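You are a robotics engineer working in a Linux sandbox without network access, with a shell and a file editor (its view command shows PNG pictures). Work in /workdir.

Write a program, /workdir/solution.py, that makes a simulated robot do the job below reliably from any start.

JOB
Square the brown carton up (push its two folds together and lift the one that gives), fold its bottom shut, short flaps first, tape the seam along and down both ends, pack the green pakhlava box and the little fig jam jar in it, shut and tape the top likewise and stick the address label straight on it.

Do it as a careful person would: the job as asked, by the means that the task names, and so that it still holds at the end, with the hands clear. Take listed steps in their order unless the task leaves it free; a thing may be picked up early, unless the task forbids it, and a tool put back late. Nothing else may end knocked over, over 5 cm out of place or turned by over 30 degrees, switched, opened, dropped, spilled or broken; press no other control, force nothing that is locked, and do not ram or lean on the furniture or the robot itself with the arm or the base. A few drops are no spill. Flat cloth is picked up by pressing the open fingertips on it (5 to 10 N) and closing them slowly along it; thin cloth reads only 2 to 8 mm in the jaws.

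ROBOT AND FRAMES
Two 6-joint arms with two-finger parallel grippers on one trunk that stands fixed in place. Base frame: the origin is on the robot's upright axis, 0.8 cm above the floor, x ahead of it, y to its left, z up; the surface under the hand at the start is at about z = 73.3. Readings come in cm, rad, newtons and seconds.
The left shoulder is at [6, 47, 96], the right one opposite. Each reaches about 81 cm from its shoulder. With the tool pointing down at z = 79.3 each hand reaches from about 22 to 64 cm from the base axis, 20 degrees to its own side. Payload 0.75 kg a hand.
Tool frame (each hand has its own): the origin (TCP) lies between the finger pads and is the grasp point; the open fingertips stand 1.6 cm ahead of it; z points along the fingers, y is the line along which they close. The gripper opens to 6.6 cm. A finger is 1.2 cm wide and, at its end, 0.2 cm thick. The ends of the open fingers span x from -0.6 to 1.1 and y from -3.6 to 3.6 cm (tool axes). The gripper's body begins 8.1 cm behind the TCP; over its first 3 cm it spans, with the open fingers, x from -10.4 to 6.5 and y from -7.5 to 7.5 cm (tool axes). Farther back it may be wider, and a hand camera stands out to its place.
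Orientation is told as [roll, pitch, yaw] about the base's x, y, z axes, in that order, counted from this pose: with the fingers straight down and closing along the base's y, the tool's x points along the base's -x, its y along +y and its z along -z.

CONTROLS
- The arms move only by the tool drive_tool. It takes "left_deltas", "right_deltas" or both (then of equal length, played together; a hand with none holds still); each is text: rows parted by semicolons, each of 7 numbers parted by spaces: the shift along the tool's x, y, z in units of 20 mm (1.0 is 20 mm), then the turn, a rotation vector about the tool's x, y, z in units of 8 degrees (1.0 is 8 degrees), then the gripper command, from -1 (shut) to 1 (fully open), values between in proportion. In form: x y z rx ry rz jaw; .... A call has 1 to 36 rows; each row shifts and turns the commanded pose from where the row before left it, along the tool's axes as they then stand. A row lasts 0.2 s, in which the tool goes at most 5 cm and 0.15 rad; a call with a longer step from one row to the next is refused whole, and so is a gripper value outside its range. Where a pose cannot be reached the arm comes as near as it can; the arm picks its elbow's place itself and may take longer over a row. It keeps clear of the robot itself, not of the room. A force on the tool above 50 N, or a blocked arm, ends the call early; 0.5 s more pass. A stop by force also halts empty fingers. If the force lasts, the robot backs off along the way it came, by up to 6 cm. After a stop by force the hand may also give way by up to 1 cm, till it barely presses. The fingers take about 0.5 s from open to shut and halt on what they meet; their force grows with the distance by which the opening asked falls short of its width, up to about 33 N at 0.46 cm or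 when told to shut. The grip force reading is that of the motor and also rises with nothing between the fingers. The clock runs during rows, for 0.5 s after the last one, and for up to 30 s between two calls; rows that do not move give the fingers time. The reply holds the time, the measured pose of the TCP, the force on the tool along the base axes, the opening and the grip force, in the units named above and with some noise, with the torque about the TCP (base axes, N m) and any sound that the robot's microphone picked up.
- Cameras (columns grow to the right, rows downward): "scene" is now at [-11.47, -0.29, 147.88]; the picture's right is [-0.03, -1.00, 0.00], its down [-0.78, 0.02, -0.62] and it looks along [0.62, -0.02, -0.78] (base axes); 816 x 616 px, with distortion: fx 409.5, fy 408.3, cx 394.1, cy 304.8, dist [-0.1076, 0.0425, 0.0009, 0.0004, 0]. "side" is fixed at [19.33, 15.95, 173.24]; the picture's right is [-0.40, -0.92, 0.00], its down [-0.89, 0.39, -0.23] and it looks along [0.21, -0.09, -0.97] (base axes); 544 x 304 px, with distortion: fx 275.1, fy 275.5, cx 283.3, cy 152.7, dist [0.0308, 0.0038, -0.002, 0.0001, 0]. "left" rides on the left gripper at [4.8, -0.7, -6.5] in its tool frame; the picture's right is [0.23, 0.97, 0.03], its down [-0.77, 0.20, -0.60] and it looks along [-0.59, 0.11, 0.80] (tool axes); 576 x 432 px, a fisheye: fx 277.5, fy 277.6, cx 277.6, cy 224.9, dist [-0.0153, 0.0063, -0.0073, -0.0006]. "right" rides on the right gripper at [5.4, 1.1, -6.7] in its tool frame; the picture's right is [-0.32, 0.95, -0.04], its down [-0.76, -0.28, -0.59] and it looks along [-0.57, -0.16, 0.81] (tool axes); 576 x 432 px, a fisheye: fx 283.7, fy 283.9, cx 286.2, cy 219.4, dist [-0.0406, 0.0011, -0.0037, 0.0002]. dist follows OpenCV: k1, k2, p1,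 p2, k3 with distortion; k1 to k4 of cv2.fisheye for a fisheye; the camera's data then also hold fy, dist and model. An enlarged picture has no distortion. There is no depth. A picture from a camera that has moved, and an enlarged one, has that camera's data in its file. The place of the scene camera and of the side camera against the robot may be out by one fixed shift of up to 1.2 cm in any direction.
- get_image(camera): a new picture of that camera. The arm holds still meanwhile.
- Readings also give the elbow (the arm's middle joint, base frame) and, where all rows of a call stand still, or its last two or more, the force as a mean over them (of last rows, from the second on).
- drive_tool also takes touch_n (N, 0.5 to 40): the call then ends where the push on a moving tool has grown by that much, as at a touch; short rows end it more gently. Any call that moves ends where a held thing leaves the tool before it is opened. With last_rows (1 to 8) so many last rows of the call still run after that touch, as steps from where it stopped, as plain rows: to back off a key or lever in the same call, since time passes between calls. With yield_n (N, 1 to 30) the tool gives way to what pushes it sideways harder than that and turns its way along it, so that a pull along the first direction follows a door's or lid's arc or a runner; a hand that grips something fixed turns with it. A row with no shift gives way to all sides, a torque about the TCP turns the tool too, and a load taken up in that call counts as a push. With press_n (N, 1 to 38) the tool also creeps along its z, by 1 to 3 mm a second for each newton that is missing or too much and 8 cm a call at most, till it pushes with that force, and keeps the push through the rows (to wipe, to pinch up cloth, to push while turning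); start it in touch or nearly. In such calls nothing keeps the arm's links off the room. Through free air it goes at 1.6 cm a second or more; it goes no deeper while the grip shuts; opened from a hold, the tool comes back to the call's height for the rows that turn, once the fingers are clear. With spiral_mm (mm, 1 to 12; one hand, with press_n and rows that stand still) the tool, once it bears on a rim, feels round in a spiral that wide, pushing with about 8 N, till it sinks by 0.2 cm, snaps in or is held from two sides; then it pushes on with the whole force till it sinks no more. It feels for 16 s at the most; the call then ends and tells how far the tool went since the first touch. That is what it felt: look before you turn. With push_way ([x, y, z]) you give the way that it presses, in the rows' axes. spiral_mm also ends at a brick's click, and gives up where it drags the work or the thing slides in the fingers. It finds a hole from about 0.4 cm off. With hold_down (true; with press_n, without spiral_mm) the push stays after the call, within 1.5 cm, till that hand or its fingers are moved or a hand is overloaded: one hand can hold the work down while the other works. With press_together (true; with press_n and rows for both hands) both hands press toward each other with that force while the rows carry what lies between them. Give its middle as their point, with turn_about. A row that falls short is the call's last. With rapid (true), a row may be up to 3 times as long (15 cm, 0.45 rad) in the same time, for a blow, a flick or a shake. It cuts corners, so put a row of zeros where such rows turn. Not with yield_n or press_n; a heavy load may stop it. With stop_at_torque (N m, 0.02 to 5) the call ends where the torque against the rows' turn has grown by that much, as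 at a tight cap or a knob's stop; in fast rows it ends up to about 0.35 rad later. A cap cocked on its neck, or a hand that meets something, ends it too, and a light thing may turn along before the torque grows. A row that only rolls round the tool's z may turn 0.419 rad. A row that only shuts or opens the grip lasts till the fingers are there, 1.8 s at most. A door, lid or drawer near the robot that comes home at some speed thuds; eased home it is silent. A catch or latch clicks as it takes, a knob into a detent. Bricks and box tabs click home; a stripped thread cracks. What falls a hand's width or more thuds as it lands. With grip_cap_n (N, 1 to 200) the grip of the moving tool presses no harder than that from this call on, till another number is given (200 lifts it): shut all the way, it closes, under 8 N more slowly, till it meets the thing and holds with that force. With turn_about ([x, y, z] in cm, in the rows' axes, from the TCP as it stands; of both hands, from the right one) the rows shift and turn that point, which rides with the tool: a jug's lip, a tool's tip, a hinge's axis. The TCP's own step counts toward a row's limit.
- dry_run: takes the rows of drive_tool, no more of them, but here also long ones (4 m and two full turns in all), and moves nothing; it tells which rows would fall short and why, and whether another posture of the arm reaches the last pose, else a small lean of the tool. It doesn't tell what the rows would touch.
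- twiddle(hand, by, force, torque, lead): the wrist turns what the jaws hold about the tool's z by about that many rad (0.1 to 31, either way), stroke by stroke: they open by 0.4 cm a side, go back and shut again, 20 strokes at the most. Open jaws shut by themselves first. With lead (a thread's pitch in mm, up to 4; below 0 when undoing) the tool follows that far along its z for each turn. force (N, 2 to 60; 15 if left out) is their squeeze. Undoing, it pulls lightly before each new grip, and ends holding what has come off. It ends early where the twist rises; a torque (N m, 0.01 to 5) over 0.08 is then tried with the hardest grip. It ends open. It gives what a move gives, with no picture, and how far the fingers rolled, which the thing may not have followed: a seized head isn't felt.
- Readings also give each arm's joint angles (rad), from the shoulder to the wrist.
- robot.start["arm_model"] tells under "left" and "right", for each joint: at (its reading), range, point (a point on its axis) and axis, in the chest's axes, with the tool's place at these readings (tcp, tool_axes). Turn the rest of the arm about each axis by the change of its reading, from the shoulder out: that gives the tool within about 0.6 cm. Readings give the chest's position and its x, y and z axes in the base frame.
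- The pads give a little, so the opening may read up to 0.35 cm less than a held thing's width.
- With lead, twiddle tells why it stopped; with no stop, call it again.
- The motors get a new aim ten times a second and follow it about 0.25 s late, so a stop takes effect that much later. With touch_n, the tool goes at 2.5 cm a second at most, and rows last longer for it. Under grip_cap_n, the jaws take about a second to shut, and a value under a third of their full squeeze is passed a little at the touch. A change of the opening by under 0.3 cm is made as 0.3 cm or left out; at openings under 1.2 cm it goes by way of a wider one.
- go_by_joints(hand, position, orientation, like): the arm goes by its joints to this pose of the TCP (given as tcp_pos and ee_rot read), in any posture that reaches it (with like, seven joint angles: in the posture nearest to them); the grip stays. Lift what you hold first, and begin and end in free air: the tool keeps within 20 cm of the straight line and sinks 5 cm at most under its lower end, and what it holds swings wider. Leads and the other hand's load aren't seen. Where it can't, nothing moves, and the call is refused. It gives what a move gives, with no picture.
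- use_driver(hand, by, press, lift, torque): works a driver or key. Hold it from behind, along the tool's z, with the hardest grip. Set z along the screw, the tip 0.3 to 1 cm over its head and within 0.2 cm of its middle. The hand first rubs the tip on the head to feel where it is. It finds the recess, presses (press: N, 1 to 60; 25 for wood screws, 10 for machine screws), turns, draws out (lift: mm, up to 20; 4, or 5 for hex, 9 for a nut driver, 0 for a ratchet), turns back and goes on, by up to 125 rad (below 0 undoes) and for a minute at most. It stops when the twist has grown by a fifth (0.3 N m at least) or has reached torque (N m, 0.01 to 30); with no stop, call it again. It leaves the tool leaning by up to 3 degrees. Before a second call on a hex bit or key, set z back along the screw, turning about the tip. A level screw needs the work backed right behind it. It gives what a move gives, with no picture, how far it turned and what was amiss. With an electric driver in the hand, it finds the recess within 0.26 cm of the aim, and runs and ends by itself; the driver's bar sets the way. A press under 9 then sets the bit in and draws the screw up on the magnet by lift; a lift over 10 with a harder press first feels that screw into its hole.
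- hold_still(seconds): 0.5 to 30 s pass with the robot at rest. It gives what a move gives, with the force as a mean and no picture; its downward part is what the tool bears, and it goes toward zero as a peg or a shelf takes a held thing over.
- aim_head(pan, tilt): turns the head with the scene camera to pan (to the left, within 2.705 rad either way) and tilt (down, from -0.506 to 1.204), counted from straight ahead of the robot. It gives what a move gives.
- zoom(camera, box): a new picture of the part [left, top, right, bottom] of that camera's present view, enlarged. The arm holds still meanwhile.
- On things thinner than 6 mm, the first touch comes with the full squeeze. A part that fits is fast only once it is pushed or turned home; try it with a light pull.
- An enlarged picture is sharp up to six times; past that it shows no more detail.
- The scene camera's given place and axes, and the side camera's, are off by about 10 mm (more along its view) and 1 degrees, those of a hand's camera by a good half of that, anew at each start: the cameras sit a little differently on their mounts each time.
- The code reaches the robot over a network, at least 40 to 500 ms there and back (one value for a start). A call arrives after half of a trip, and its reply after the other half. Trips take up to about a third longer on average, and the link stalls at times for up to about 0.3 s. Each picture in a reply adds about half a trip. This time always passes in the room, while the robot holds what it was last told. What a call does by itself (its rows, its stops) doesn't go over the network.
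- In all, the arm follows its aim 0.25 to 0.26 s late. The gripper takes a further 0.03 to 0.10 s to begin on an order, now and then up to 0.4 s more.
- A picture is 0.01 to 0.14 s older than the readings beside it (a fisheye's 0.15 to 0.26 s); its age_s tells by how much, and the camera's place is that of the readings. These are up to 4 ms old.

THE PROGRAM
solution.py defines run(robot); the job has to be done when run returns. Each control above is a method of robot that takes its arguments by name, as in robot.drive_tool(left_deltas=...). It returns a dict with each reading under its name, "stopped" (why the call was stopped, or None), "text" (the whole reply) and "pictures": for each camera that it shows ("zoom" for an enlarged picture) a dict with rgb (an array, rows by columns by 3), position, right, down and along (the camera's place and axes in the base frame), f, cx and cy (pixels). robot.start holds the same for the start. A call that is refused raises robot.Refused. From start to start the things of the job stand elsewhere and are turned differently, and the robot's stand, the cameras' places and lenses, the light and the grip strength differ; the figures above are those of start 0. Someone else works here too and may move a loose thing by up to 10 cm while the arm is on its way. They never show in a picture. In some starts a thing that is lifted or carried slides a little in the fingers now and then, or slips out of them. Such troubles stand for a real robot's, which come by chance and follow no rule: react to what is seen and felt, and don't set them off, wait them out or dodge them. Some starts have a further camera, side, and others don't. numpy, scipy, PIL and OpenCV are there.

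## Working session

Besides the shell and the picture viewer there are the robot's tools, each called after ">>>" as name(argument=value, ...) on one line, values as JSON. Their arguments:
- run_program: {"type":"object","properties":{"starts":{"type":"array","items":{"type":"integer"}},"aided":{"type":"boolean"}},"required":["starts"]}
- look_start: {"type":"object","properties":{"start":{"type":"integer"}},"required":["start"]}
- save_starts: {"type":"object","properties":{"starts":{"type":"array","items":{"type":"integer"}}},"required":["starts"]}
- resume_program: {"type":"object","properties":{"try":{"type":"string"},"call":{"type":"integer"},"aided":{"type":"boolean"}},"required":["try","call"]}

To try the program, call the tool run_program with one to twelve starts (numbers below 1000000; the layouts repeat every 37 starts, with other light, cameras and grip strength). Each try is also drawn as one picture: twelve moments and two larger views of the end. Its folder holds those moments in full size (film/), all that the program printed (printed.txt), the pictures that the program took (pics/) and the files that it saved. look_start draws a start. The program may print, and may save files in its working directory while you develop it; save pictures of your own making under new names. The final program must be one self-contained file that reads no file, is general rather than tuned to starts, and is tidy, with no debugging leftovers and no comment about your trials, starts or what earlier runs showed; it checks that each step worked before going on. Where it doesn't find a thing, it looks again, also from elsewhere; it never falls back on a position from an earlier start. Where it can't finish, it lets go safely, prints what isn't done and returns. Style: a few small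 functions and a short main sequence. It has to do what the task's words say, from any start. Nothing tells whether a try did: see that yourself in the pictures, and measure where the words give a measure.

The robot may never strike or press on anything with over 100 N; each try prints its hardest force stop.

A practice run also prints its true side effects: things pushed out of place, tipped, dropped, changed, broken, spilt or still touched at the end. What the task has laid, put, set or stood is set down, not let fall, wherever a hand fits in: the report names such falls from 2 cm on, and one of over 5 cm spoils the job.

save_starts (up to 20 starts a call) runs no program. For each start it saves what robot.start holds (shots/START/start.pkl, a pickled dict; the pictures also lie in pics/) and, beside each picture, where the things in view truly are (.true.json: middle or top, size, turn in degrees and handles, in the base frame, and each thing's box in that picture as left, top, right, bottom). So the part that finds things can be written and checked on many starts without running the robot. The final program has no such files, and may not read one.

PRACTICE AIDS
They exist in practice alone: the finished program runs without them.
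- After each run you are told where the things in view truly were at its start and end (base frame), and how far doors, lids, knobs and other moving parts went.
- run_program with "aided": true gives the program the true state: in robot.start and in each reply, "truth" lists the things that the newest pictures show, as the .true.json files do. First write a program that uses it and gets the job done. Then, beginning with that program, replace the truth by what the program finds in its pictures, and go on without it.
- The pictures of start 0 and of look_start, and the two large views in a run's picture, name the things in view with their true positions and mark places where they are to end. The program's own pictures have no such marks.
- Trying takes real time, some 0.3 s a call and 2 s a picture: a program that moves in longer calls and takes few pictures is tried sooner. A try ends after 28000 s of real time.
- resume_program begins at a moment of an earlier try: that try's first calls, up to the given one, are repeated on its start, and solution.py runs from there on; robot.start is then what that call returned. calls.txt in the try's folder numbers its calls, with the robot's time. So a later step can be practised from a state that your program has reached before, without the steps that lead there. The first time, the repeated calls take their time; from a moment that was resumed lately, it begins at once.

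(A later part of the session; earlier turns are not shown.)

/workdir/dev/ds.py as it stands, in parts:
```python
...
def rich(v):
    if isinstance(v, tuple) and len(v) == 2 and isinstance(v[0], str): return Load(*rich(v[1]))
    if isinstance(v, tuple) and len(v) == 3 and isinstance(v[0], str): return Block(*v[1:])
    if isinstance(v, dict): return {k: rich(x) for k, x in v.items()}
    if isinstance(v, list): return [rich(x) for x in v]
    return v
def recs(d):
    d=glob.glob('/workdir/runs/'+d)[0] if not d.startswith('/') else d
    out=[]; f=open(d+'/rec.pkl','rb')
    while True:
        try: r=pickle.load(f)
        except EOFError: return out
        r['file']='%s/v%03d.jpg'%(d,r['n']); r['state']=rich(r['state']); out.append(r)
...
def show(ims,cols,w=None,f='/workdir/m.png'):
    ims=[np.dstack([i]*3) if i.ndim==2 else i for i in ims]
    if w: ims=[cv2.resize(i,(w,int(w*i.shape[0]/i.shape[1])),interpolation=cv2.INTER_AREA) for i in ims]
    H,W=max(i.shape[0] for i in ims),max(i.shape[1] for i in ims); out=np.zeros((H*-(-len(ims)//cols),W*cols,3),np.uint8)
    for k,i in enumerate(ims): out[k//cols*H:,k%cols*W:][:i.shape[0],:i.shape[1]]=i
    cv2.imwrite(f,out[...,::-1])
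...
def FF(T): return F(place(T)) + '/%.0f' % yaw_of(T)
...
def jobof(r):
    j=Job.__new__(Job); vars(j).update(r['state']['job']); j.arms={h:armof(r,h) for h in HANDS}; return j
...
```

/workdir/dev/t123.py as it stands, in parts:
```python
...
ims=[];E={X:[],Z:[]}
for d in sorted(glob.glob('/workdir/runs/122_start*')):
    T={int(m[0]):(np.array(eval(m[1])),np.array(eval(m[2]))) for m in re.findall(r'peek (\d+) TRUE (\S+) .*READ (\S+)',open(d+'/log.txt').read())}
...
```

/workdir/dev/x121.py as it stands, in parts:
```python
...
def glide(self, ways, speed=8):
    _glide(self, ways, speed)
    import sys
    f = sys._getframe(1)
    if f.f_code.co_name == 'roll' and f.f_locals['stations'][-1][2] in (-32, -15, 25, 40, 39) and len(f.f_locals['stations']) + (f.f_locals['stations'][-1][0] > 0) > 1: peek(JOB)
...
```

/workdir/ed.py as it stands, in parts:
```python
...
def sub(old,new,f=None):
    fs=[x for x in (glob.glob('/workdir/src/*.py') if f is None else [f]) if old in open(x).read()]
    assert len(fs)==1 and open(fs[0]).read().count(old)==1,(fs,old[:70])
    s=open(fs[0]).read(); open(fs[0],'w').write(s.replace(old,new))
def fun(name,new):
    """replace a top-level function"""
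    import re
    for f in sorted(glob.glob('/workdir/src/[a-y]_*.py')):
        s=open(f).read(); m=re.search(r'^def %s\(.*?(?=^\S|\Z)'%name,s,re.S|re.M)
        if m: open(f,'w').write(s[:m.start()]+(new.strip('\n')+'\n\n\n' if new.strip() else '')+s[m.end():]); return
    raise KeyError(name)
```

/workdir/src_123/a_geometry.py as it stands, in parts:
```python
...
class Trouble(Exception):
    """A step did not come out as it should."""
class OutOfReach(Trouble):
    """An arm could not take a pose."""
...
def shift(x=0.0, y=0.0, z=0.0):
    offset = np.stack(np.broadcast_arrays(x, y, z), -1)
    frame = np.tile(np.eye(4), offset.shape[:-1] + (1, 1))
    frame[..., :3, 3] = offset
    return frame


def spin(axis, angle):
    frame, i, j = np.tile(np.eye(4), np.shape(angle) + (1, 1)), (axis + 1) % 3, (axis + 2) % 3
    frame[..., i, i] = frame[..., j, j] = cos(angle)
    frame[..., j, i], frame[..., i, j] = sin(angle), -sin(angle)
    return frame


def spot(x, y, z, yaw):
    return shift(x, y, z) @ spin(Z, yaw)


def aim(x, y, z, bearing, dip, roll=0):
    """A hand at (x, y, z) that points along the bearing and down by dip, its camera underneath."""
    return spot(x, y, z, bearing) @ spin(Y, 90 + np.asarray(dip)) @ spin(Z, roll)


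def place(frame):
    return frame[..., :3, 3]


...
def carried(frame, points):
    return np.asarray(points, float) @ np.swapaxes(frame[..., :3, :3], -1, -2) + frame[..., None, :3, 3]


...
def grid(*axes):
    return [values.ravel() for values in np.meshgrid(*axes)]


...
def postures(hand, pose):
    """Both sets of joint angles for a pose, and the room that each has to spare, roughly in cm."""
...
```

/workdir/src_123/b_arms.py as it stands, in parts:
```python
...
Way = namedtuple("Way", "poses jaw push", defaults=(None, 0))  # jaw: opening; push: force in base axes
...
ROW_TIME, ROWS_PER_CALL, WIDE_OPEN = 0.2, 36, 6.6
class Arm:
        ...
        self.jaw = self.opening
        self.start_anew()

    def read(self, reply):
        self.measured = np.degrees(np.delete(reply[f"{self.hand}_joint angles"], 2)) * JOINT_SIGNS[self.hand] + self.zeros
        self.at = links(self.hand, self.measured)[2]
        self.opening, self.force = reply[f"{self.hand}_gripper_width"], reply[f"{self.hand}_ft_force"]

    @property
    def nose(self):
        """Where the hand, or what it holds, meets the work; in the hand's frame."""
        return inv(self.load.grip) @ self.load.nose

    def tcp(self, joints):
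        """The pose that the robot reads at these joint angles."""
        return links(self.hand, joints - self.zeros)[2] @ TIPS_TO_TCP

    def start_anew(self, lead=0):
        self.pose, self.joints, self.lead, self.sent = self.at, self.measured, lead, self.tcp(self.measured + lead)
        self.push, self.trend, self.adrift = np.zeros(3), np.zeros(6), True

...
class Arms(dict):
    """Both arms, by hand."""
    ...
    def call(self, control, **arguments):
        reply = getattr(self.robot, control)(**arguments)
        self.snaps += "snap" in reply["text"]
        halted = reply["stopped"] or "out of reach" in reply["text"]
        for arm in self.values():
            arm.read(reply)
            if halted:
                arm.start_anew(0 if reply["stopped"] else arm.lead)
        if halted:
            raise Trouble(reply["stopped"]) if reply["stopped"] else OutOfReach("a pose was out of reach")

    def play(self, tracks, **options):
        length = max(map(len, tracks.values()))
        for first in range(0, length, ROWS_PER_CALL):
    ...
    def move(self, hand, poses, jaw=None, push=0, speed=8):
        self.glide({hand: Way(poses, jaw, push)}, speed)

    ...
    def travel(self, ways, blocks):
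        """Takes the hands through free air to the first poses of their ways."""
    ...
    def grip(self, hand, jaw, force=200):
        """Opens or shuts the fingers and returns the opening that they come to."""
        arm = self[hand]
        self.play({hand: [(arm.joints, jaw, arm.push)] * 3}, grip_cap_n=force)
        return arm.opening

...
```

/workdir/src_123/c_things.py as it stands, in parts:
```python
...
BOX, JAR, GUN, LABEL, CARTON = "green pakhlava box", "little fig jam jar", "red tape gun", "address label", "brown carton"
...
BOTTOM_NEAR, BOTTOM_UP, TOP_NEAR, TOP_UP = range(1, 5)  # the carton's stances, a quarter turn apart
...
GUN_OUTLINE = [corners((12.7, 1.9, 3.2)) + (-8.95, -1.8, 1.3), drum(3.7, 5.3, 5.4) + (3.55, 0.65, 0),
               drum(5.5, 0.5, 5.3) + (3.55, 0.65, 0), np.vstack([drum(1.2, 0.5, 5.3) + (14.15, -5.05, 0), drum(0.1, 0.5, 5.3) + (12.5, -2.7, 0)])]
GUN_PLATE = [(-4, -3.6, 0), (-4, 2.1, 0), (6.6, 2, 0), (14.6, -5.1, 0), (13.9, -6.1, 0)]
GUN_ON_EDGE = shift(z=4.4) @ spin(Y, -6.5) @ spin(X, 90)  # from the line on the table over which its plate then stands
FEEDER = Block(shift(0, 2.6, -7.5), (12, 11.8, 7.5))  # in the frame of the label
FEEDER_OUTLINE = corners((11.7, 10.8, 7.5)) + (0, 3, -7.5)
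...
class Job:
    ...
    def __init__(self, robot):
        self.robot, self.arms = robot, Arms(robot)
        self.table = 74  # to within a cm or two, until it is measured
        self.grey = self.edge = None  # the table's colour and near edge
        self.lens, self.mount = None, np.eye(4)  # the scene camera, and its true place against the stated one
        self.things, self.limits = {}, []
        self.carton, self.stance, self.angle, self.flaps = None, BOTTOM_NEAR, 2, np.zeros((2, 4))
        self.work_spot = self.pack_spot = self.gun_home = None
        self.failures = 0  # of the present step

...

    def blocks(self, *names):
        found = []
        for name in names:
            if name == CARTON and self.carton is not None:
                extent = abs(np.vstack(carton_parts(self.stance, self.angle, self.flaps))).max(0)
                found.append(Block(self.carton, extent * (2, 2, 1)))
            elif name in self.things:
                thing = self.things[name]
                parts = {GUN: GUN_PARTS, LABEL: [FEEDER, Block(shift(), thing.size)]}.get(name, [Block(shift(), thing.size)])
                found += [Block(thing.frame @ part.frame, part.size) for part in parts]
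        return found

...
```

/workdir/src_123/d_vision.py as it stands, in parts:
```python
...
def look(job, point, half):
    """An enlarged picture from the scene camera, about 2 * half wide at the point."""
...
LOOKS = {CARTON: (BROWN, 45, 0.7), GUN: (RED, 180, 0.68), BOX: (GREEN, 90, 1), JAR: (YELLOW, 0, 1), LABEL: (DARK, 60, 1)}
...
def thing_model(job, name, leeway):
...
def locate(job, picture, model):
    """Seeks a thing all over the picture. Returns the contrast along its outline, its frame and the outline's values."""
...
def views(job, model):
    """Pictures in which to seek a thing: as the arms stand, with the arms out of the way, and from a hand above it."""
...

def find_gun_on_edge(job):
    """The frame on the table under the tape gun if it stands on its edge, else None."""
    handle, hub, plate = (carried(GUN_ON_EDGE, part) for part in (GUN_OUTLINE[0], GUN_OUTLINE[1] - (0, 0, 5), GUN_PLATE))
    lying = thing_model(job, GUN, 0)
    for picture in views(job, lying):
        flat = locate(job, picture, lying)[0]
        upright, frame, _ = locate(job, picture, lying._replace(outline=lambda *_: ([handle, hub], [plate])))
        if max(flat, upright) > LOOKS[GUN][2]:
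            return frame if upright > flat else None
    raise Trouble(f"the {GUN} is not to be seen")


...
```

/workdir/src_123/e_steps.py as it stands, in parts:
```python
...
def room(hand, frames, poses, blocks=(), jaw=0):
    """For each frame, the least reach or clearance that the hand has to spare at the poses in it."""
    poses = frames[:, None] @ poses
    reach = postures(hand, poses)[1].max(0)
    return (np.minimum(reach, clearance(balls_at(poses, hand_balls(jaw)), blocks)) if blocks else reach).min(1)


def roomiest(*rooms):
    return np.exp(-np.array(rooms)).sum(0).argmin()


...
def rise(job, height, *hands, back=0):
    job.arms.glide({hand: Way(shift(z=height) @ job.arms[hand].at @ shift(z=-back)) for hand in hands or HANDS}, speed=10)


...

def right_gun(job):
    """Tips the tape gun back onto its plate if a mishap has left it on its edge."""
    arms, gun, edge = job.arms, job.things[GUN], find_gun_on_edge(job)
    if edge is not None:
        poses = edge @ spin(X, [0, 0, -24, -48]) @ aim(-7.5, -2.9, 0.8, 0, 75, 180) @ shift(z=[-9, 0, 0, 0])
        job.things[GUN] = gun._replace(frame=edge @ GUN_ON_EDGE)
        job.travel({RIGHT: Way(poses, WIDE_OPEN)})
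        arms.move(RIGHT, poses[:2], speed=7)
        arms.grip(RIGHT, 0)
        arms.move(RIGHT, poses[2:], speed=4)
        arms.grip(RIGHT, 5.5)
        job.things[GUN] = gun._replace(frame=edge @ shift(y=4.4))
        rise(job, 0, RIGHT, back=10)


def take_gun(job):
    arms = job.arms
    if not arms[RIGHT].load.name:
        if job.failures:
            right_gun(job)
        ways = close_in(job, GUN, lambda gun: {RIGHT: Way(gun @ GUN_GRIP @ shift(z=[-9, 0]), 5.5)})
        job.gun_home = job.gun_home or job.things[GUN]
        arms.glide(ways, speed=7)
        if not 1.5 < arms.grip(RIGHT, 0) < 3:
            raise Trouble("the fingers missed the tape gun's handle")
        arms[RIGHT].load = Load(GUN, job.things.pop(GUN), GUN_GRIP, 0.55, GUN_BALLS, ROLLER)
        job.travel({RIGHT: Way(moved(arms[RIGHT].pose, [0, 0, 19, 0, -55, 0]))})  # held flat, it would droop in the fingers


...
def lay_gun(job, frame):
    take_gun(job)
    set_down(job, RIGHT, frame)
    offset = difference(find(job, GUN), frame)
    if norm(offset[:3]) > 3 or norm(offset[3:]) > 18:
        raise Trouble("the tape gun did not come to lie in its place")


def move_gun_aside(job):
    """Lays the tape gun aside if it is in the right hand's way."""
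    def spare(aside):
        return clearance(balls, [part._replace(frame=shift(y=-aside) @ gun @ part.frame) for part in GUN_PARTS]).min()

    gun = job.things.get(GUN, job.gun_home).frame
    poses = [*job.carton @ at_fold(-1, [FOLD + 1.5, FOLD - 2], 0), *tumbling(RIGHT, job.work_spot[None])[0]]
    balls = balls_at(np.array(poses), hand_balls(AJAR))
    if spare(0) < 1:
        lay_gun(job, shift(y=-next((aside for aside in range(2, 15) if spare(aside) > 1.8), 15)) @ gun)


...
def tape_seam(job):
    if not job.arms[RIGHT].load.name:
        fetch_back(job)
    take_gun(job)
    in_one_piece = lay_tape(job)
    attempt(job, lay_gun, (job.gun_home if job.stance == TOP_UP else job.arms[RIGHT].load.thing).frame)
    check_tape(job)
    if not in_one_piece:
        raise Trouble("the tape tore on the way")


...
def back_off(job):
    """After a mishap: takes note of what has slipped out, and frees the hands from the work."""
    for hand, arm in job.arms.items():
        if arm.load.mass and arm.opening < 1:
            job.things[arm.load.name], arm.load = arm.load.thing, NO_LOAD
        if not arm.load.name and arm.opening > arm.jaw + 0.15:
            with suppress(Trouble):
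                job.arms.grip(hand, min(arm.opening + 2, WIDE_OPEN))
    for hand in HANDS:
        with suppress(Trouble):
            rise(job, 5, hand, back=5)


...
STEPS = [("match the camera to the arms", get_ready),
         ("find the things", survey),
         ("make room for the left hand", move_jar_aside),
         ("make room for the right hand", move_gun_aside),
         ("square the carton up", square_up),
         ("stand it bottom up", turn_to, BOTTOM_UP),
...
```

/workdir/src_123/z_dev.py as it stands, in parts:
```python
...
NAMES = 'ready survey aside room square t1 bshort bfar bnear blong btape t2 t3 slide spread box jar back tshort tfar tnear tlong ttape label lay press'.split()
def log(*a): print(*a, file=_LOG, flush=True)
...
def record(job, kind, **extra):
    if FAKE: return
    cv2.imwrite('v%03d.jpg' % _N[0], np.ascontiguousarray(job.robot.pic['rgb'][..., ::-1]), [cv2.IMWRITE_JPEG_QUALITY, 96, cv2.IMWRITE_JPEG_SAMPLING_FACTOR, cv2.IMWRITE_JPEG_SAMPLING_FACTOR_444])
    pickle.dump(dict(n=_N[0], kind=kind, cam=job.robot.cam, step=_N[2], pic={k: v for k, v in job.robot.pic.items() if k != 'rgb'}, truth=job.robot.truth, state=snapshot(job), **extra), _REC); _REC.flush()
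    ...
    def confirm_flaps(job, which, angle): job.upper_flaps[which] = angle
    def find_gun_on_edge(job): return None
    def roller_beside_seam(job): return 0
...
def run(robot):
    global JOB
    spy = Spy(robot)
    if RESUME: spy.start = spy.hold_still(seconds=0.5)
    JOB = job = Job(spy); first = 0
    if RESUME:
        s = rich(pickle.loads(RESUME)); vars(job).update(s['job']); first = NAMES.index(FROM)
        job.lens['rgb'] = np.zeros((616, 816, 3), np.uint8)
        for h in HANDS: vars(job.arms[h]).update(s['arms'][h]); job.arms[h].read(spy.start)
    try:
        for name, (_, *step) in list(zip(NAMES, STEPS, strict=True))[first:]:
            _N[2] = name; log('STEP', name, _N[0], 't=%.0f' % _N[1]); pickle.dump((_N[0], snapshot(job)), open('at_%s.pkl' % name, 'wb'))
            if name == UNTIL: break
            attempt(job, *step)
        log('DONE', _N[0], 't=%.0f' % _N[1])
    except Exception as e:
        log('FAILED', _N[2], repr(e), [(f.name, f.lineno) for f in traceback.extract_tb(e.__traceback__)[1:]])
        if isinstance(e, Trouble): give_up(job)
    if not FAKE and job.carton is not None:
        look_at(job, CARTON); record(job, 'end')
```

View /workdir/m.png

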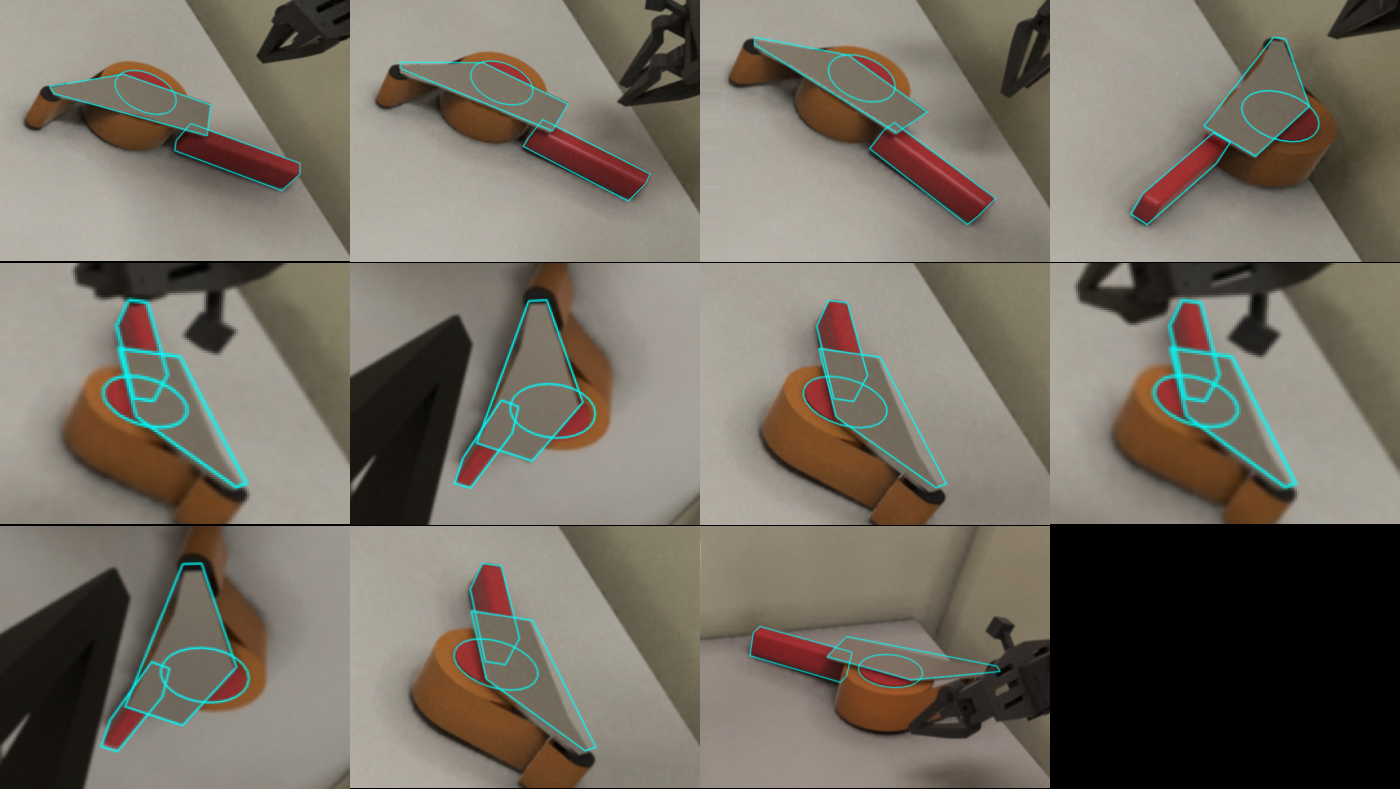

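```bash
cd /workdir && cat ed.py && cat build.py && cat dev/x121.py && cat > /tmp/e.py <<'E'
from ed import *
sub('''GUN_ON_EDGE = shift(z=4.4) @ spin(Y, -6.5) @ spin(X, 90)  # from the line on the table over which its plate then stands
''','''# How the gun may come to rest after a fall, from a frame on the table under it.
ON_PLATE, ON_EDGE, UPSIDE_DOWN = shift(z=[0, 4.4, 5.55]) @ spin(Y, [0, -6.5, -4]) @ spin(X, [0, 90, 180])
''')
fun('find_gun_on_edge','''def find_fallen_gun(job):
    """Which way up the tape gun lies, and the frame on the table under it."""
    def tipped(lie):
        handle, hub, plate = (carried(lie, part) for part in (GUN_OUTLINE[0], GUN_OUTLINE[1] - (0, 0, 5), GUN_PLATE))
        return flat._replace(outline=lambda *_: ([handle, hub], [plate]))

    flat = thing_model(job, GUN, 0)
    for picture in views(job, flat):
        fits = [(*locate(job, picture, flat if lie is ON_PLATE else tipped(lie)), lie) for lie in (ON_PLATE, ON_EDGE, UPSIDE_DOWN)]
        contrast, frame, _, lie = max(fits, key=lambda fit: fit[0])
        if contrast > LOOKS[GUN][2]:
            job.things[GUN] = job.things[GUN]._replace(frame=frame @ lie)
            return lie, frame
    raise Trouble(f"the {GUN} is not to be seen")
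''')
fun('right_gun','''def turning_gun_over(job, frame):
    """Ways on which the hand lifts the gun by its handle's end, so that it swings to hang, and lays it down the other way up."""
    dips, rolls = grid(np.arange(45, 140, 10), (0, 180))
    up = frame @ aim([-12, -12, -9, 0], 1.8, [9, 1, 18, 32], 0, dips[:, None], rolls[:, None])
    down = job.gun_home @ aim([-3, -3, -1, -4, -9, -12], -1.8, [32, 32, 24, 19, 11, 1.7], 0, [90, 50, 50, 55, 60, 65], rolls[:, None] + 180)
    best = roomiest(room(RIGHT, shift()[None], up, job.blocks(GUN, CARTON), WIDE_OPEN), room(RIGHT, shift()[None], down))
    return up[best], down[best]


def right_gun(job):
    """Gets the tape gun back onto its plate if a fall has left it on its edge or upside down."""
    arms, (lie, frame) = job.arms, find_fallen_gun(job)
    if lie is not ON_PLATE:
        tipping = frame @ spin(X, [0, 0, -24, -48]) @ aim(-7.5, -2.9, 0.8, 0, 75, 180) @ shift(z=[-9, 0, 0, 0])
        first, *others = [tipping] if lie is ON_EDGE else turning_gun_over(job, frame)
        job.travel({RIGHT: Way(first, WIDE_OPEN)})
        arms.move(RIGHT, first[:2], speed=7)
        arms.grip(RIGHT, 0, 16 if others else 200)
        arms.move(RIGHT, first[2:], speed=5)
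        for poses in others:
            job.travel({RIGHT: Way(poses)})
            arms.move(RIGHT, poses, speed=5)
        arms.grip(RIGHT, 5.5)
        rise(job, 0, RIGHT, back=10)
        job.things[GUN] = job.things[GUN]._replace(frame=job.gun_home if others else frame @ shift(y=4.4))
''')
sub('job.gun_home = job.gun_home or job.things[GUN]\n        arms.glide(ways, speed=7)\n        if not 1.5 < arms.grip(RIGHT, 0) < 3:',
    'if job.gun_home is None:\n            job.gun_home = job.things[GUN].frame\n        arms.glide(ways, speed=7)\n        if place(arms[RIGHT].at - arms[RIGHT].pose)[Z] > 1.5 or not 1.5 < arms.grip(RIGHT, 0) < 3:')
sub('gun = job.things.get(GUN, job.gun_home).frame','gun = job.things[GUN].frame if job.gun_home is None else job.gun_home')
sub('''        lay_gun(job, shift(y=-next((aside for aside in range(2, 15) if spare(aside) > 1.8), 15)) @ gun)''',
'''        job.gun_aside = next((aside for aside in range(2, 15) if spare(aside) > 1.8), 15)
        lay_gun(job)''')
E
echo
```

```text
"""helper: from ed import sub; sub(file, old, new)"""
import glob
def sub(old,new,f=None):
    fs=[x for x in (glob.glob('/workdir/src/*.py') if f is None else [f]) if old in open(x).read()]
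    assert len(fs)==1 and open(fs[0]).read().count(old)==1,(fs,old[:70])
    s=open(fs[0]).read(); open(fs[0],'w').write(s.replace(old,new))
def fun(name,new):
    """replace a top-level function"""
    import re
    for f in sorted(glob.glob('/workdir/src/[a-y]_*.py')):
        s=open(f).read(); m=re.search(r'^def %s\(.*?(?=^\S|\Z)'%name,s,re.S|re.M)
        if m: open(f,'w').write(s[:m.start()]+(new.strip('\n')+'\n\n\n' if new.strip() else '')+s[m.end():]); return
    raise KeyError(name)
"""build.py [final] | [fake] [until=STEP] [from=RUN:STEP]"""
import sys,glob,pickle
a=dict((x.split('=')+[''])[:2] for x in sys.argv[1:])
src=''.join(open(f).read() for f in sorted(glob.glob('/workdir/src/[a-y]_*.py')))
if 'final' not in a:
    res,frm,n=None,None,0
    if 'from' in a:
        run,frm=a['from'].split(':'); d=glob.glob(f'/workdir/runs/{run}*')[0]; n,s=pickle.load(open(f'{d}/at_{frm}.pkl','rb'))
        if 'rec' in a:
            f=open(f'{d}/rec.pkl','rb')
            while n<int(a['rec']): r=pickle.load(f); n,s=r['n'],r['state']
        res=pickle.dumps(s); print('resume',d.split('/')[-1],'call',n)
    src+=f"\nFAKE={'fake' in a}; UNTIL={a.get('until')!r}; FROM={frm!r}; CALL0={n}; OPT={a!r}\nRESUME={res!r}\n"+open('/workdir/src/z_dev.py').read()+(open('/workdir/'+a['x']).read() if 'x' in a else '')
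open('/tmp/fake_solution.py' if 'fake' in a else '/workdir/solution.py','w').write(src)

def true_gun(t, guess):
    def miss(v):
        G = moved(guess, [0, 0, 0, *v]); G[:3, 3] = t['centre']
        return [*(carried(G, [HANDLE])[0] - t['handles'][0]) / 0.05, wrap(yaw_of(G) - t['yaw'], 360) * np.hypot(*G[:2, 0]) / 0.3, (np.degrees(np.arccos(G[2, 2])) - t.get('tilt', 0)) / 0.3]
    G = moved(guess, [0, 0, 0, *least_squares(miss, np.zeros(3)).x]); G[:3, 3] = t['centre']
    return G @ shift(z=-2.9)
HANDLE = (-9.35, -1.75, 0)
def gun_text(G):
    return '%s lean %.0f tilt %.0f steer %.0f' % (F(place(G @ ROLLER)), atan(G[2, 0], G[0, 0]) + 60, np.degrees(np.arcsin(G[2, 2])), np.degrees(np.arcsin(G[0, 2])))
def peek(job):
    arm = job.arms[RIGHT]
    look(job, place(arm.at @ arm.nose), 17); record(job, 'peek')
    t, c = job.robot.truth.get(GUN), job.robot.truth.get(CARTON)
    G = arm.at @ inv(arm.load.grip)
    if t and c:
        C = true_carton(job); C[2, 3] = c['centre'][2] + 5.0
        if job.stance == BOTTOM_UP: C[2, 3] = c['centre'][2] + 5.1
        log('     peek', _N[0], 'TRUE', gun_text(inv(C) @ true_gun(t, G)), ' READ', gun_text(inv(job.rim) @ G), ' carton', FF(inv(job.rim) @ C), c.get('tilt'))

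_glide = Arms.glide
def glide(self, ways, speed=8):
    _glide(self, ways, speed)
    import sys
    f = sys._getframe(1)
    if f.f_code.co_name == 'roll' and f.f_locals['stations'][-1][2] in (-32, -15, 25, 40, 39) and len(f.f_locals['stations']) + (f.f_locals['stations'][-1][0] > 0) > 1: peek(JOB)
Arms.glide = glide
wrapped('roller_beside_seam', lambda out, job: log('  BESIDE %.1f' % out))
```

```bash
cd /workdir && cat > /tmp/e.py <<'E'
from ed import *
sub('''GUN_ON_EDGE = shift(z=4.4) @ spin(Y, -6.5) @ spin(X, 90)  # from the line on the table over which its plate then stands
''','''# How the gun may come to rest after a fall, from a frame on the table under it.
ON_PLATE, ON_EDGE, UPSIDE_DOWN = shift(z=[0, 4.4, 5.55]) @ spin(Y, [0, -6.5, -4]) @ spin(X, [0, 90, 180])
''')
fun('find_gun_on_edge','''def find_fallen_gun(job):
    """Which way up the tape gun lies, and the frame on the table under it."""
    def tipped(lie):
        handle, hub, plate = (carried(lie, part) for part in (GUN_OUTLINE[0], GUN_OUTLINE[1] - (0, 0, 5), GUN_PLATE))
        return flat._replace(outline=lambda *_: ([handle, hub], [plate]))

    flat = thing_model(job, GUN, 0)
    for picture in views(job, flat):
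        fits = [(*locate(job, picture, flat if lie is ON_PLATE else tipped(lie)), lie) for lie in (ON_PLATE, ON_EDGE, UPSIDE_DOWN)]
        contrast, frame, _, lie = max(fits, key=lambda fit: fit[0])
        if contrast > LOOKS[GUN][2]:
            job.note(GUN, frame @ lie)
            return lie, frame
    raise Trouble(f"the {GUN} is not to be seen")
''')
sub('''    def blocks(self, *names):''','''    def note(self, name, frame):
        self.things[name] = self.things[name]._replace(frame=frame)

    def blocks(self, *names):''')
fun('right_gun','''def grip_handle(job, poses, force=200):
    arm = job.arms[RIGHT]
    job.arms.move(RIGHT, poses, speed=7)
    if place(arm.at - arm.pose)[Z] > 1.5 or not 1.5 < job.arms.grip(RIGHT, 0, force) < 4:
        raise Trouble("the fingers missed the tape gun's handle")


def tip_gun_back(job, frame):
    poses = frame @ spin(X, [0, 0, -24, -48]) @ aim(-7.5, -2.9, 0.8, 0, 75, 180) @ shift(z=[-9, 0, 0, 0])
    job.travel({RIGHT: Way(poses, WIDE_OPEN)})
    grip_handle(job, poses[:2])
    job.arms.move(RIGHT, poses[2:], speed=4)
    job.note(GUN, frame @ shift(y=4.4))


def turn_gun_over(job, frame):
    """Lifted loosely by its handle's end, the gun swings to hang, and can then be laid down with its plate underneath."""
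    dips, rolls = np.array(grid(np.arange(45, 140, 10), (0, 180)))[..., None]
    up = frame @ aim([-12, -12, -9, 0], 1.8, [9, 1, 18, 32], 0, dips, rolls)
    down = job.gun_places[-1] @ aim([-3, -3, -1, -4, -9, -12], -1.8, [32, 32, 24, 19, 11, 1.7], 0, [90, 50, 50, 55, 60, 65], rolls + 180)
    best = roomiest(room(RIGHT, shift()[None], up, job.blocks(GUN, CARTON), WIDE_OPEN), room(RIGHT, shift()[None], down))
    job.travel({RIGHT: Way(up[best], WIDE_OPEN)})
    grip_handle(job, up[best, :2], 16)
    job.arms.move(RIGHT, up[best, 2:], speed=5)
    job.travel({RIGHT: Way(down[best])})
    job.arms.move(RIGHT, down[best], speed=5)
    job.note(GUN, job.gun_places[-1])


def right_gun(job):
    """Gets the tape gun back onto its plate if a fall has left it on its edge or upside down."""
    lie, frame = find_fallen_gun(job)
    if lie is not ON_PLATE:
        (tip_gun_back if lie is ON_EDGE else turn_gun_over)(job, frame)
        job.arms.grip(RIGHT, 5.5)
        rise(job, 0, RIGHT, back=10)
''')
sub('''job.gun_home = job.gun_home or job.things[GUN]
        arms.glide(ways, speed=7)
        if not 1.5 < arms.grip(RIGHT, 0) < 3:
            raise Trouble("the fingers missed the tape gun's handle")
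''','''job.gun_places = job.gun_places or [job.things[GUN].frame]
        grip_handle(job, ways[RIGHT].poses)
''')
sub('gun = job.things.get(GUN, job.gun_home).frame','gun = job.gun_places[0] if job.gun_places else job.things[GUN].frame')
sub('''        lay_gun(job, shift(y=-next((aside for aside in range(2, 15) if spare(aside) > 1.8), 15)) @ gun)''',
'''        goal = shift(y=-next((aside for aside in range(2, 15) if spare(aside) > 1.8), 15)) @ gun
        lay_gun(job, goal)
        job.gun_places.append(goal)''')
sub('(job.gun_home if job.stance == TOP_UP else job.arms[RIGHT].load.thing).frame','job.gun_places[0 if job.stance == TOP_UP else -1]')
sub('''self.work_spot = self.pack_spot = self.gun_home = None
''','''self.work_spot = self.pack_spot = None
        self.gun_places = []  # where it was found, then where it was laid aside
''')
sub('''            raise Trouble(reply["stopped"]) if reply["stopped"] else OutOfReach("a pose was out of reach")
''','''            raise Trouble(reply["stopped"]) if reply["stopped"] else OutOfReach("a pose was out of reach")
        if any(arm.lost_load for arm in self.values()):
            raise Trouble("something slipped out of the fingers")
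''')
sub('''    def tcp(self, joints):''','''    @property
    def lost_load(self):
        return self.load.mass and self.opening < 1

    def tcp(self, joints):''')
sub('if arm.load.mass and arm.opening < 1:','if arm.lost_load:')
sub('def find_gun_on_edge(job): return None','def find_fallen_gun(job): return ON_PLATE, None')
sub("        job.lens['rgb'] =","        if 'gun_home' in s['job'] and job.gun_home: job.gun_places = [job.gun_home.frame]\n        job.lens['rgb'] =")
E
PYTHONPATH=. python3 /tmp/e.py && cat > /tmp/a.py <<'E'
import sys; sys.path.insert(0,'/workdir/dev')
from ds import *
r=[r for r in recs('123_start134') if r['n']==206][0]; j=jobof(r); print(FF(j.gun_home.frame), FF(j.things[GUN].frame))
homes=[]
for d in glob.glob('/workdir/runs/12[23]_start*'):
    n,s=pickle.load(open(d+'/at_t2.pkl','rb')); homes.append(rich(s)['job']['gun_home'].frame)
for H in homes:
    down = H @ aim([-3, -3, -1, -4, -9, -12], -1.8, [32, 32, 24, 19, 11, 1.7], 0, [90, 50, 50, 55, 60, 65], np.array([[0],[180]]))
    print(FF(H), postures(RIGHT,down)[1].max(0).round(0).tolist())
for f in (spot(50.8,-66.4,74.4,59),spot(61.2,-62.6,74.4,163),spot(56.7,-74.5,74.4,-56)):
    dips, rolls = np.array(grid(np.arange(45, 140, 10), (0, 180)))[..., None]
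    up = f @ aim([-12, -12, -9, 0], 1.8, [9, 1, 18, 32], 0, dips, rolls); j.note(GUN,f@UPSIDE_DOWN)
    print(room(RIGHT, shift()[None], up, j.blocks(GUN, CARTON), WIDE_OPEN).round(1))
E
python3 /tmp/a.py
```

```text
43.5,-48.9,74.4/22 43.3,-58.1,74.4/22
43.5,-39.6,74.8/53 [[9.0, 18.0, 20.0, 18.0, 14.0, 12.0], [10.0, 19.0, 20.0, 17.0, 14.0, 12.0]]
43.5,-48.9,74.4/22 [[11.0, 21.0, 16.0, 13.0, 8.0, 6.0], [8.0, 20.0, 16.0, 13.0, 8.0, 6.0]]
48.4,-41.3,73.2/11 [[8.0, 21.0, 18.0, 14.0, 9.0, 6.0], [-4.0, -0.0, 2.0, 3.0, 8.0, 6.0]]
55.2,-52.1,75.1/-15 [[2.0, 16.0, 19.0, 21.0, 15.0, 13.0], [-3.0, 1.0, 3.0, 3.0, 8.0, 12.0]]
54.2,-42.2,73.1/50 [[2.0, 12.0, 14.0, 17.0, 20.0, 16.0], [3.0, 12.0, 15.0, 17.0, 20.0, 16.0]]
55.3,-46.1,73.4/23 [[2.0, 15.0, 18.0, 20.0, 18.0, 16.0], [3.0, 16.0, 18.0, 21.0, 17.0, 16.0]]
55.5,-52.3,75.0/-15 [[2.0, 16.0, 19.0, 21.0, 16.0, 13.0], [-3.0, 1.0, 3.0, 4.0, 8.0, 12.0]]
55.9,-44.9,73.6/-24 [[3.0, 15.0, 18.0, 21.0, 17.0, 16.0], [3.0, 16.0, 19.0, 21.0, 17.0, 15.0]]
43.5,-48.9,74.4/22 [[11.0, 21.0, 16.0, 13.0, 8.0, 6.0], [8.0, 20.0, 16.0, 13.0, 8.0, 6.0]]
38.6,-53.5,74.9/62 [[12.0, 12.0, 19.0, 21.0, 20.0, 17.0], [12.0, 12.0, 19.0, 21.0, 20.0, 18.0]]
51.0,-37.2,74.7/-1 [[5.0, 19.0, 21.0, 18.0, 12.0, 10.0], [-1.0, 6.0, 9.0, 10.0, 11.0, 9.0]]
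38.9,-53.7,75.0/62 [[11.0, 12.0, 19.0, 21.0, 20.0, 17.0], [12.0, 12.0, 19.0, 21.0, 20.0, 18.0]]
54.4,-54.4,74.0/1 [[3.0, 16.0, 19.0, 21.0, 15.0, 13.0], [-1.0, 6.0, 9.0, 10.0, 15.0, 13.0]]
51.5,-48.5,74.1/36 [[4.0, 14.0, 18.0, 20.0, 19.0, 17.0], [5.0, 15.0, 18.0, 21.0, 19.0, 17.0]]
60.5,-43.9,73.1/18 [[-2.0, 12.0, 14.0, 17.0, 21.0, 17.0], [-1.0, 10.0, 13.0, 14.0, 20.0, 17.0]]
44.3,-35.7,73.0/-4 [[11.0, 19.0, 15.0, 12.0, 7.0, 5.0], [3.0, 14.0, 15.0, 12.0, 6.0, 4.0]]
54.3,-54.4,74.0/1 [[3.0, 16.0, 19.0, 21.0, 15.0, 13.0], [-1.0, 6.0, 9.0, 10.0, 15.0, 13.0]]
45.4,-35.1,74.3/-7 [[9.0, 21.0, 17.0, 14.0, 9.0, 7.0], [5.0, 17.0, 17.0, 14.0, 8.0, 6.0]]
55.1,-43.8,73.8/37 [[2.0, 13.0, 16.0, 18.0, 21.0, 18.0], [2.0, 13.0, 16.0, 19.0, 20.0, 18.0]]
51.1,-37.2,74.6/-1 [[5.0, 19.0, 21.0, 18.0, 12.0, 10.0], [-1.0, 5.0, 9.0, 10.0, 12.0, 9.0]]
[ 0.6  0.7  0.7  0.7  0.7  0.7  0.7  0.7 -1.4 -4.1  0.6  0.7  0.7  0.7  0.7  0.7  0.7  0.7 -0.5 -1.3]
[-25.5 -22.6 -19.4 -16.  -12.4  -8.7  -8.3  -6.7  -6.6  -6.4 -26.  -23.1 -20.1 -16.7 -13.1  -9.4  -8.3  -8.5  -0.5  -1.3]
[  0.6   0.7  -0.2  -3.4  -6.5  -9.3 -11.9 -14.2 -16.2 -17.8   0.6   0.7   0.4  -2.8  -5.9  -8.8 -11.5 -13.8 -15.8 -17.5]
```

```bash
cd /workdir && cat > /tmp/e.py <<'E'
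from ed import *
sub('aim([-3, -3, -1, -4, -9, -12], -1.8, [32, 32, 24, 19, 11, 1.7], 0, [90, 50','aim([-8, -3, -1, -4, -9, -12], -1.8, [32, 32, 24, 19, 11, 1.7], 0, [85, 50')
E
PYTHONPATH=. python3 /tmp/e.py; cat > dev/x124.py <<'E'

_mv = Arms.move
def move(self, hand, poses, *a, **k):
    import sys
    if sys._getframe(1).f_code.co_name != 'turn_gun_over': return _mv(self, hand, poses, *a, **k)
    for p in poses:
        _mv(self, hand, p, *a, **k); look(JOB, place(self[RIGHT].at) - (0, 0, 8), 30); record(JOB, 'peek'); t = JOB.robot.truth.get(GUN); log('     gun', t and (t['centre'], t['yaw'], t.get('tilt')))
Arms.move = move
def probe(job):
    right_gun(job); lay_gun(job, job.gun_places[0])
STEPS[NAMES.index('btape')] = ('', probe)
E
python3 build.py from=123_start134:btape rec=206 until=t2 x=dev/x124.py
```

```text
resume 123_start134 call 206
```

>>> resume_program(try="123_start134", call=206, aided=true)

```text
start 134: the program ran to its end; ended at 654 s after 43 calls; force stops 1, the hardest at 50 N; side effects: none; picture: runs/124_start134/film.png
truly, at the start (base frame, cm): brown carton middle [38.2, -12.2, 74.4], turned -86.0 degrees; green pakhlava box middle [39.5, 27.7, 76.0], turned 5.0 degrees; brown carton inside top [33.8, -12.5, 82.1], turned -86.0 degrees; little fig jam jar middle [42.4, 11.6, 76.7], turned -65.0 degrees; address label middle [59.6, 16.9, 81.8], turned -68.0 degrees; brown carton left bottom flap middle [29.5, -9.3, 75.1], turned to 0.0 degrees (shut 90.0, open 0.0); brown carton front bottom flap middle [29.4, -12.8, 74.4], turned to 0.0 degrees (shut 90.0, open 0.0); brown carton left wall middle [38.0, -8.7, 75.1], turned to 2.0 degrees (shut 90.0, open 0.0); brown carton back bottom flap middle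 [30.5, -27.8, 75.4], turned to 0.0 degrees (shut 90.0, open 0.0); brown carton left top flap middle [46.4, -8.0, 75.1], turned to 0.0 degrees (shut 90.0, open 0.0); brown carton front top flap middle [47.1, -11.5, 74.4], turned to 0.0 degrees (shut 90.0, open 0.0); brown carton back wall middle [39.3, -27.1, 75.4], turned to 178.0 degrees (shut 90.0, open 0.0); label feeder middle [62.0, 17.8, 78.0], turned -68.0 degrees; brown carton back top flap middle [48.2, -26.4, 75.4], turned to 0.0 degrees (shut 90.0, open 0.0)
truly, at the end (base frame, cm): brown carton middle [34.3, -17.8, 86.9], turned -56.0 degrees; green pakhlava box middle [39.5, 27.7, 76.0], turned 5.0 degrees; brown carton inside top [40.6, -13.5, 91.4], turned -56.0 degrees; little fig jam jar middle [42.4, 11.6, 76.7], turned -65.0 degrees; address label middle [59.6, 16.9, 81.8], turned -68.0 degrees; red tape gun middle [43.8, -49.2, 77.2], turned 22.0 degrees; brown carton left bottom flap middle [36.4, -7.4, 91.6], turned to 90.0 degrees (shut 90.0, open 0.0); brown carton right wall middle [46.9, -22.7, 86.9], turned to 90.2 degrees (shut 90.0, open 0.0); brown carton right top flap middle [46.9, -22.7, 78.4], turned to 0.0 degrees (shut 90.0, open 0.0); brown carton back bottom flap middle [43.8, -11.2, 92.0], turned to 90.3 degrees (shut 90.0, open 0.0); brown carton left wall middle [34.3, -4.2, 86.9], turned to 90.2 degrees (shut 90.0, open 0.0); brown carton right bottom flap middle [44.7, -19.5, 91.6], turned to 90.0 degrees (shut 90.0, open 0.0); brown carton back wall middle [46.9, -9.1, 86.9], turned to 89.8 degrees (shut 90.0, open 0.0); brown carton front bottom flap middle [37.4, -15.7, 92.0], turned to 90.3 degrees (shut 90.0, open 0.0); brown carton front top flap middle [34.3,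 -17.8, 78.0], turned to 0.7 degrees (shut 90.0, open 0.0); brown carton left top flap middle [34.3, -4.2, 78.4], turned to -0.0 degrees (shut 90.0, open 0.0)
truly, parts that move: brown carton left bottom flap turns from 90 (shut) to 0 (open) degrees: 0 at the start, 0 to 115.6 on the way, 90 at the end; brown carton front bottom flap turns from 90 (shut) to 0 (open) degrees: 0 at the start, -0.7 to 90.3 on the way, 90.3 at the end; brown carton left wall turns from 90 (shut) to 0 (open) degrees: 2 at the start, 2 to 135 on the way, 90.2 at the end; brown carton back bottom flap turns from 90 (shut) to 0 (open) degrees: 0 at the start, -0.9 to 90.3 on the way, 90.3 at the end; brown carton left top flap turns from 90 (shut) to 0 (open) degrees: 0 at the start, 0 to 0 on the way, -0 at the end; brown carton front top flap turns from 90 (shut) to 0 (open) degrees: 0 at the start, -0.8 to 2.9 on the way, 0.7 at the end; brown carton back wall turns from 90 (shut) to 0 (open) degrees: 178 at the start, 45 to 178 on the way, 89.8 at the end; brown carton back top flap turns from 90 (shut) to 0 (open) degrees: 0 at the start, -1.4 to 0.5 on the way, -1.1 at the end
```

```bash
cd /workdir && cut -c1-170 runs/124*/log.txt | head -80
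```

```text
STEP btape 207 t=544
  208 SEE gun s q0.64 46.1,-62.9,74.4/64 d 0.8,-5.6,0.0/42 v 100,100 err -5.2,3.0/4.9 
  208 SEE gun s q0.40 42.0,-64.6,74.4/84 d -3.6,-5.6,0.0/62 v 100,100 err -9.3,1.3/25.0 
  208 SEE gun s q1.26 50.8,-66.4,74.4/59 d 3.9,-10.6,0.0/36 v 100,100 err -0.5,-0.5/-0.4 
  rooms turn_gun_over 14 0.7,6.0
  . 209 travel:404 r e=0.0,0.0,0.0 r0 F=9,-6,-3 w6.6 stopped in row 6 (right hand): the force on the tool passed its limit at 50 N (the readings are from after the stop);
RETRY stopped in row 6 (right hand): the force on the tool passed its limit at 50 N (the readings are from after the stop); the commanded pose is now the measured one
  . 210 rise:1038 l e=-0.3,0.0,1.2 r1 F=1,-2,-5 w5.0
  . 211 rise:1038 r e=0.1,-0.0,1.4 r2 F=3,-1,-4 w6.6
  212 SEE gun s q0.70 46.4,-63.1,74.4/63 d 0.1,-5.5,5.6/-4 v 100,100 err -4.9,2.8/3.6 
  212 SEE gun s q0.48 50.0,-65.7,74.4/44 d -0.2,-1.1,5.5/15 v 100,100 err -1.3,0.2/-15.2 
  212 SEE gun s q1.36 50.8,-66.4,74.4/59 d -0.4,-0.0,5.5/-0 v 100,100 err -0.5,-0.5/-0.2 
  rooms turn_gun_over 14 0.7,6.0
  . 213 travel:404 r e=2.6,2.5,2.4 r3 F=4,11,11 w6.6
  . 214 settle:426 r e=2.2,3.0,0.4 r2 F=4,11,11 w6.6
  . 215 settle:428 r e=2.1,2.9,0.3 r2 F=2,14,9 w6.6
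  . 216 grip_handle:1334 r e=2.4,2.9,0.7 r3 F=3,13,11 w6.6
  . 217 grip:433 r e=2.2,3.1,0.3 r3 F=0,14,10 w2.2
  . 218 turn_gun_over:1355 r e=0.1,0.4,-0.7 r1 F=3,-2,-9 w2.2
     gun ([49.7, -68.3, 86.3], 60.0, 137)
  . 220 turn_gun_over:1355 r e=-0.1,-0.1,-0.2 r1 F=-12,6,-10 w2.2
     gun ([52.5, -64.0, 98.5], 60.0, 111)
  . 222 travel:404 r e=0.1,-0.0,-0.5 r1 F=9,-1,-1 w2.2
  . 223 turn_gun_over:1357 r e=0.1,-0.0,-0.5 r1 F=8,-3,-1 w2.2
     gun ([35.2, -52.4, 97.8], -158.0, 102)
  . 225 turn_gun_over:1357 r e=-0.1,-0.2,-0.6 r1 F=7,-2,-2 w2.2
     gun ([44.1, -48.8, 98.1], 22.0, 67)
  . 227 turn_gun_over:1357 r e=-0.2,-0.0,-0.5 r1 F=-1,-1,0 w2.2
     gun ([45.9, -48.0, 90.3], 22.0, 67)
  . 229 turn_gun_over:1357 r e=0.1,-0.2,0.3 r1 F=-3,1,8 w2.2
     gun ([45.3, -49.0, 87.4], 17.0, 53)
  . 231 turn_gun_over:1357 r e=-0.0,-0.2,-0.1 r0 F=1,-1,3 w2.2
     gun ([43.0, -50.0, 82.6], 19.0, 24)
  . 233 turn_gun_over:1357 r e=0.2,-0.2,0.2 r0 F=-3,-0,11 w2.2
     gun ([40.8, -50.4, 77.3], 22.0, 1)
  . 235 grip:433 r e=-0.0,-0.1,-0.0 r0 F=0,1,2 w5.5
  . 236 rise:1038 r e=0.2,-0.1,-0.1 r0 F=1,0,-4 w5.5
  237 SEE gun s q1.24 40.2,-50.3,74.4/23 d -3.6,-0.1,0.0/1 v 100,100 err -0.6,0.2/0.6 
  237 SEE gun s q0.88 39.4,-49.6,74.4/30 d -4.1,0.9,0.0/8 v 100,100 err -1.4,0.9/8.3 
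  237 SEE gun s q0.86 41.8,-54.0,74.4/26 d -3.5,-4.1,0.0/4 v 100,100 err 1.0,-3.5/3.7 
  238 SEE gun s q1.24 40.2,-50.4,74.4/23 d -0.0,-0.0,0.0/0 v 100,100 err -0.6,0.1/0.7 
  . 239 travel:404 r e=0.1,-0.3,-0.0 r0 F=-6,2,1 w5.5
  240 SEE gun s q1.27 40.2,-50.4,74.4/23 d 0.0,-0.0,0.0/0 v 100,100 err -0.6,0.1/0.8 
  . 241 grip_handle:1334 r e=0.1,-0.0,0.1 r0 F=-4,0,4 w5.5
  . 242 grip:433 r e=0.2,-0.0,0.0 r0 F=-2,-1,3 w2.2
  . 243 travel:404 r e=0.1,-0.1,-0.1 r1 F=6,-4,-6 w2.2
  . 244 travel:404 r e=0.1,-0.1,-0.0 r0 F=-7,2,-2 w2.2
  . 245 set_down:1387 r e=-0.1,-0.1,-0.1 r0 F=1,-1,-1 w2.2
  . 246 grip:433 r e=-0.1,-0.1,-0.1 r0 F=1,-1,3 w5.0
  . 247 rise:1038 r e=0.2,-0.1,-0.2 r0 F=1,0,-6 w5.0
  248 SEE gun s q1.26 43.2,-49.0,74.4/22 d -0.3,0.0,0.0/1 v 100,100 err -0.6,0.2/0.5 
STEP t2 248 t=650
DONE 248 t=650
```

```bash
cd /workdir && ls runs/124_start134/film; cat > /tmp/a.py <<'E'
import sys; sys.path.insert(0,'/workdir/dev')
from ds import *
ims=[]
for d in sorted(glob.glob('/workdir/runs/123_start*'))+sorted(glob.glob('/workdir/runs/122_start*'))[:2]:
    f=sorted(glob.glob(d+'/pics/*scene.png'))[0]
    im=cv2.imread(f)[...,::-1].copy(); cv2.putText(im,d[-12:],(10,40),0,1.2,(255,255,0),2); ims.append(im)
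show(ims,4,400)
E
python3 /tmp/a.py
```

```text
00_0s.png
01_30s.png
02_52s.png
03_89s.png
04_123s.png
05_164s.png
06_208s.png
07_285s.png
08_355s.png
09_447s.png
10_554s.png
11_654s.png
```

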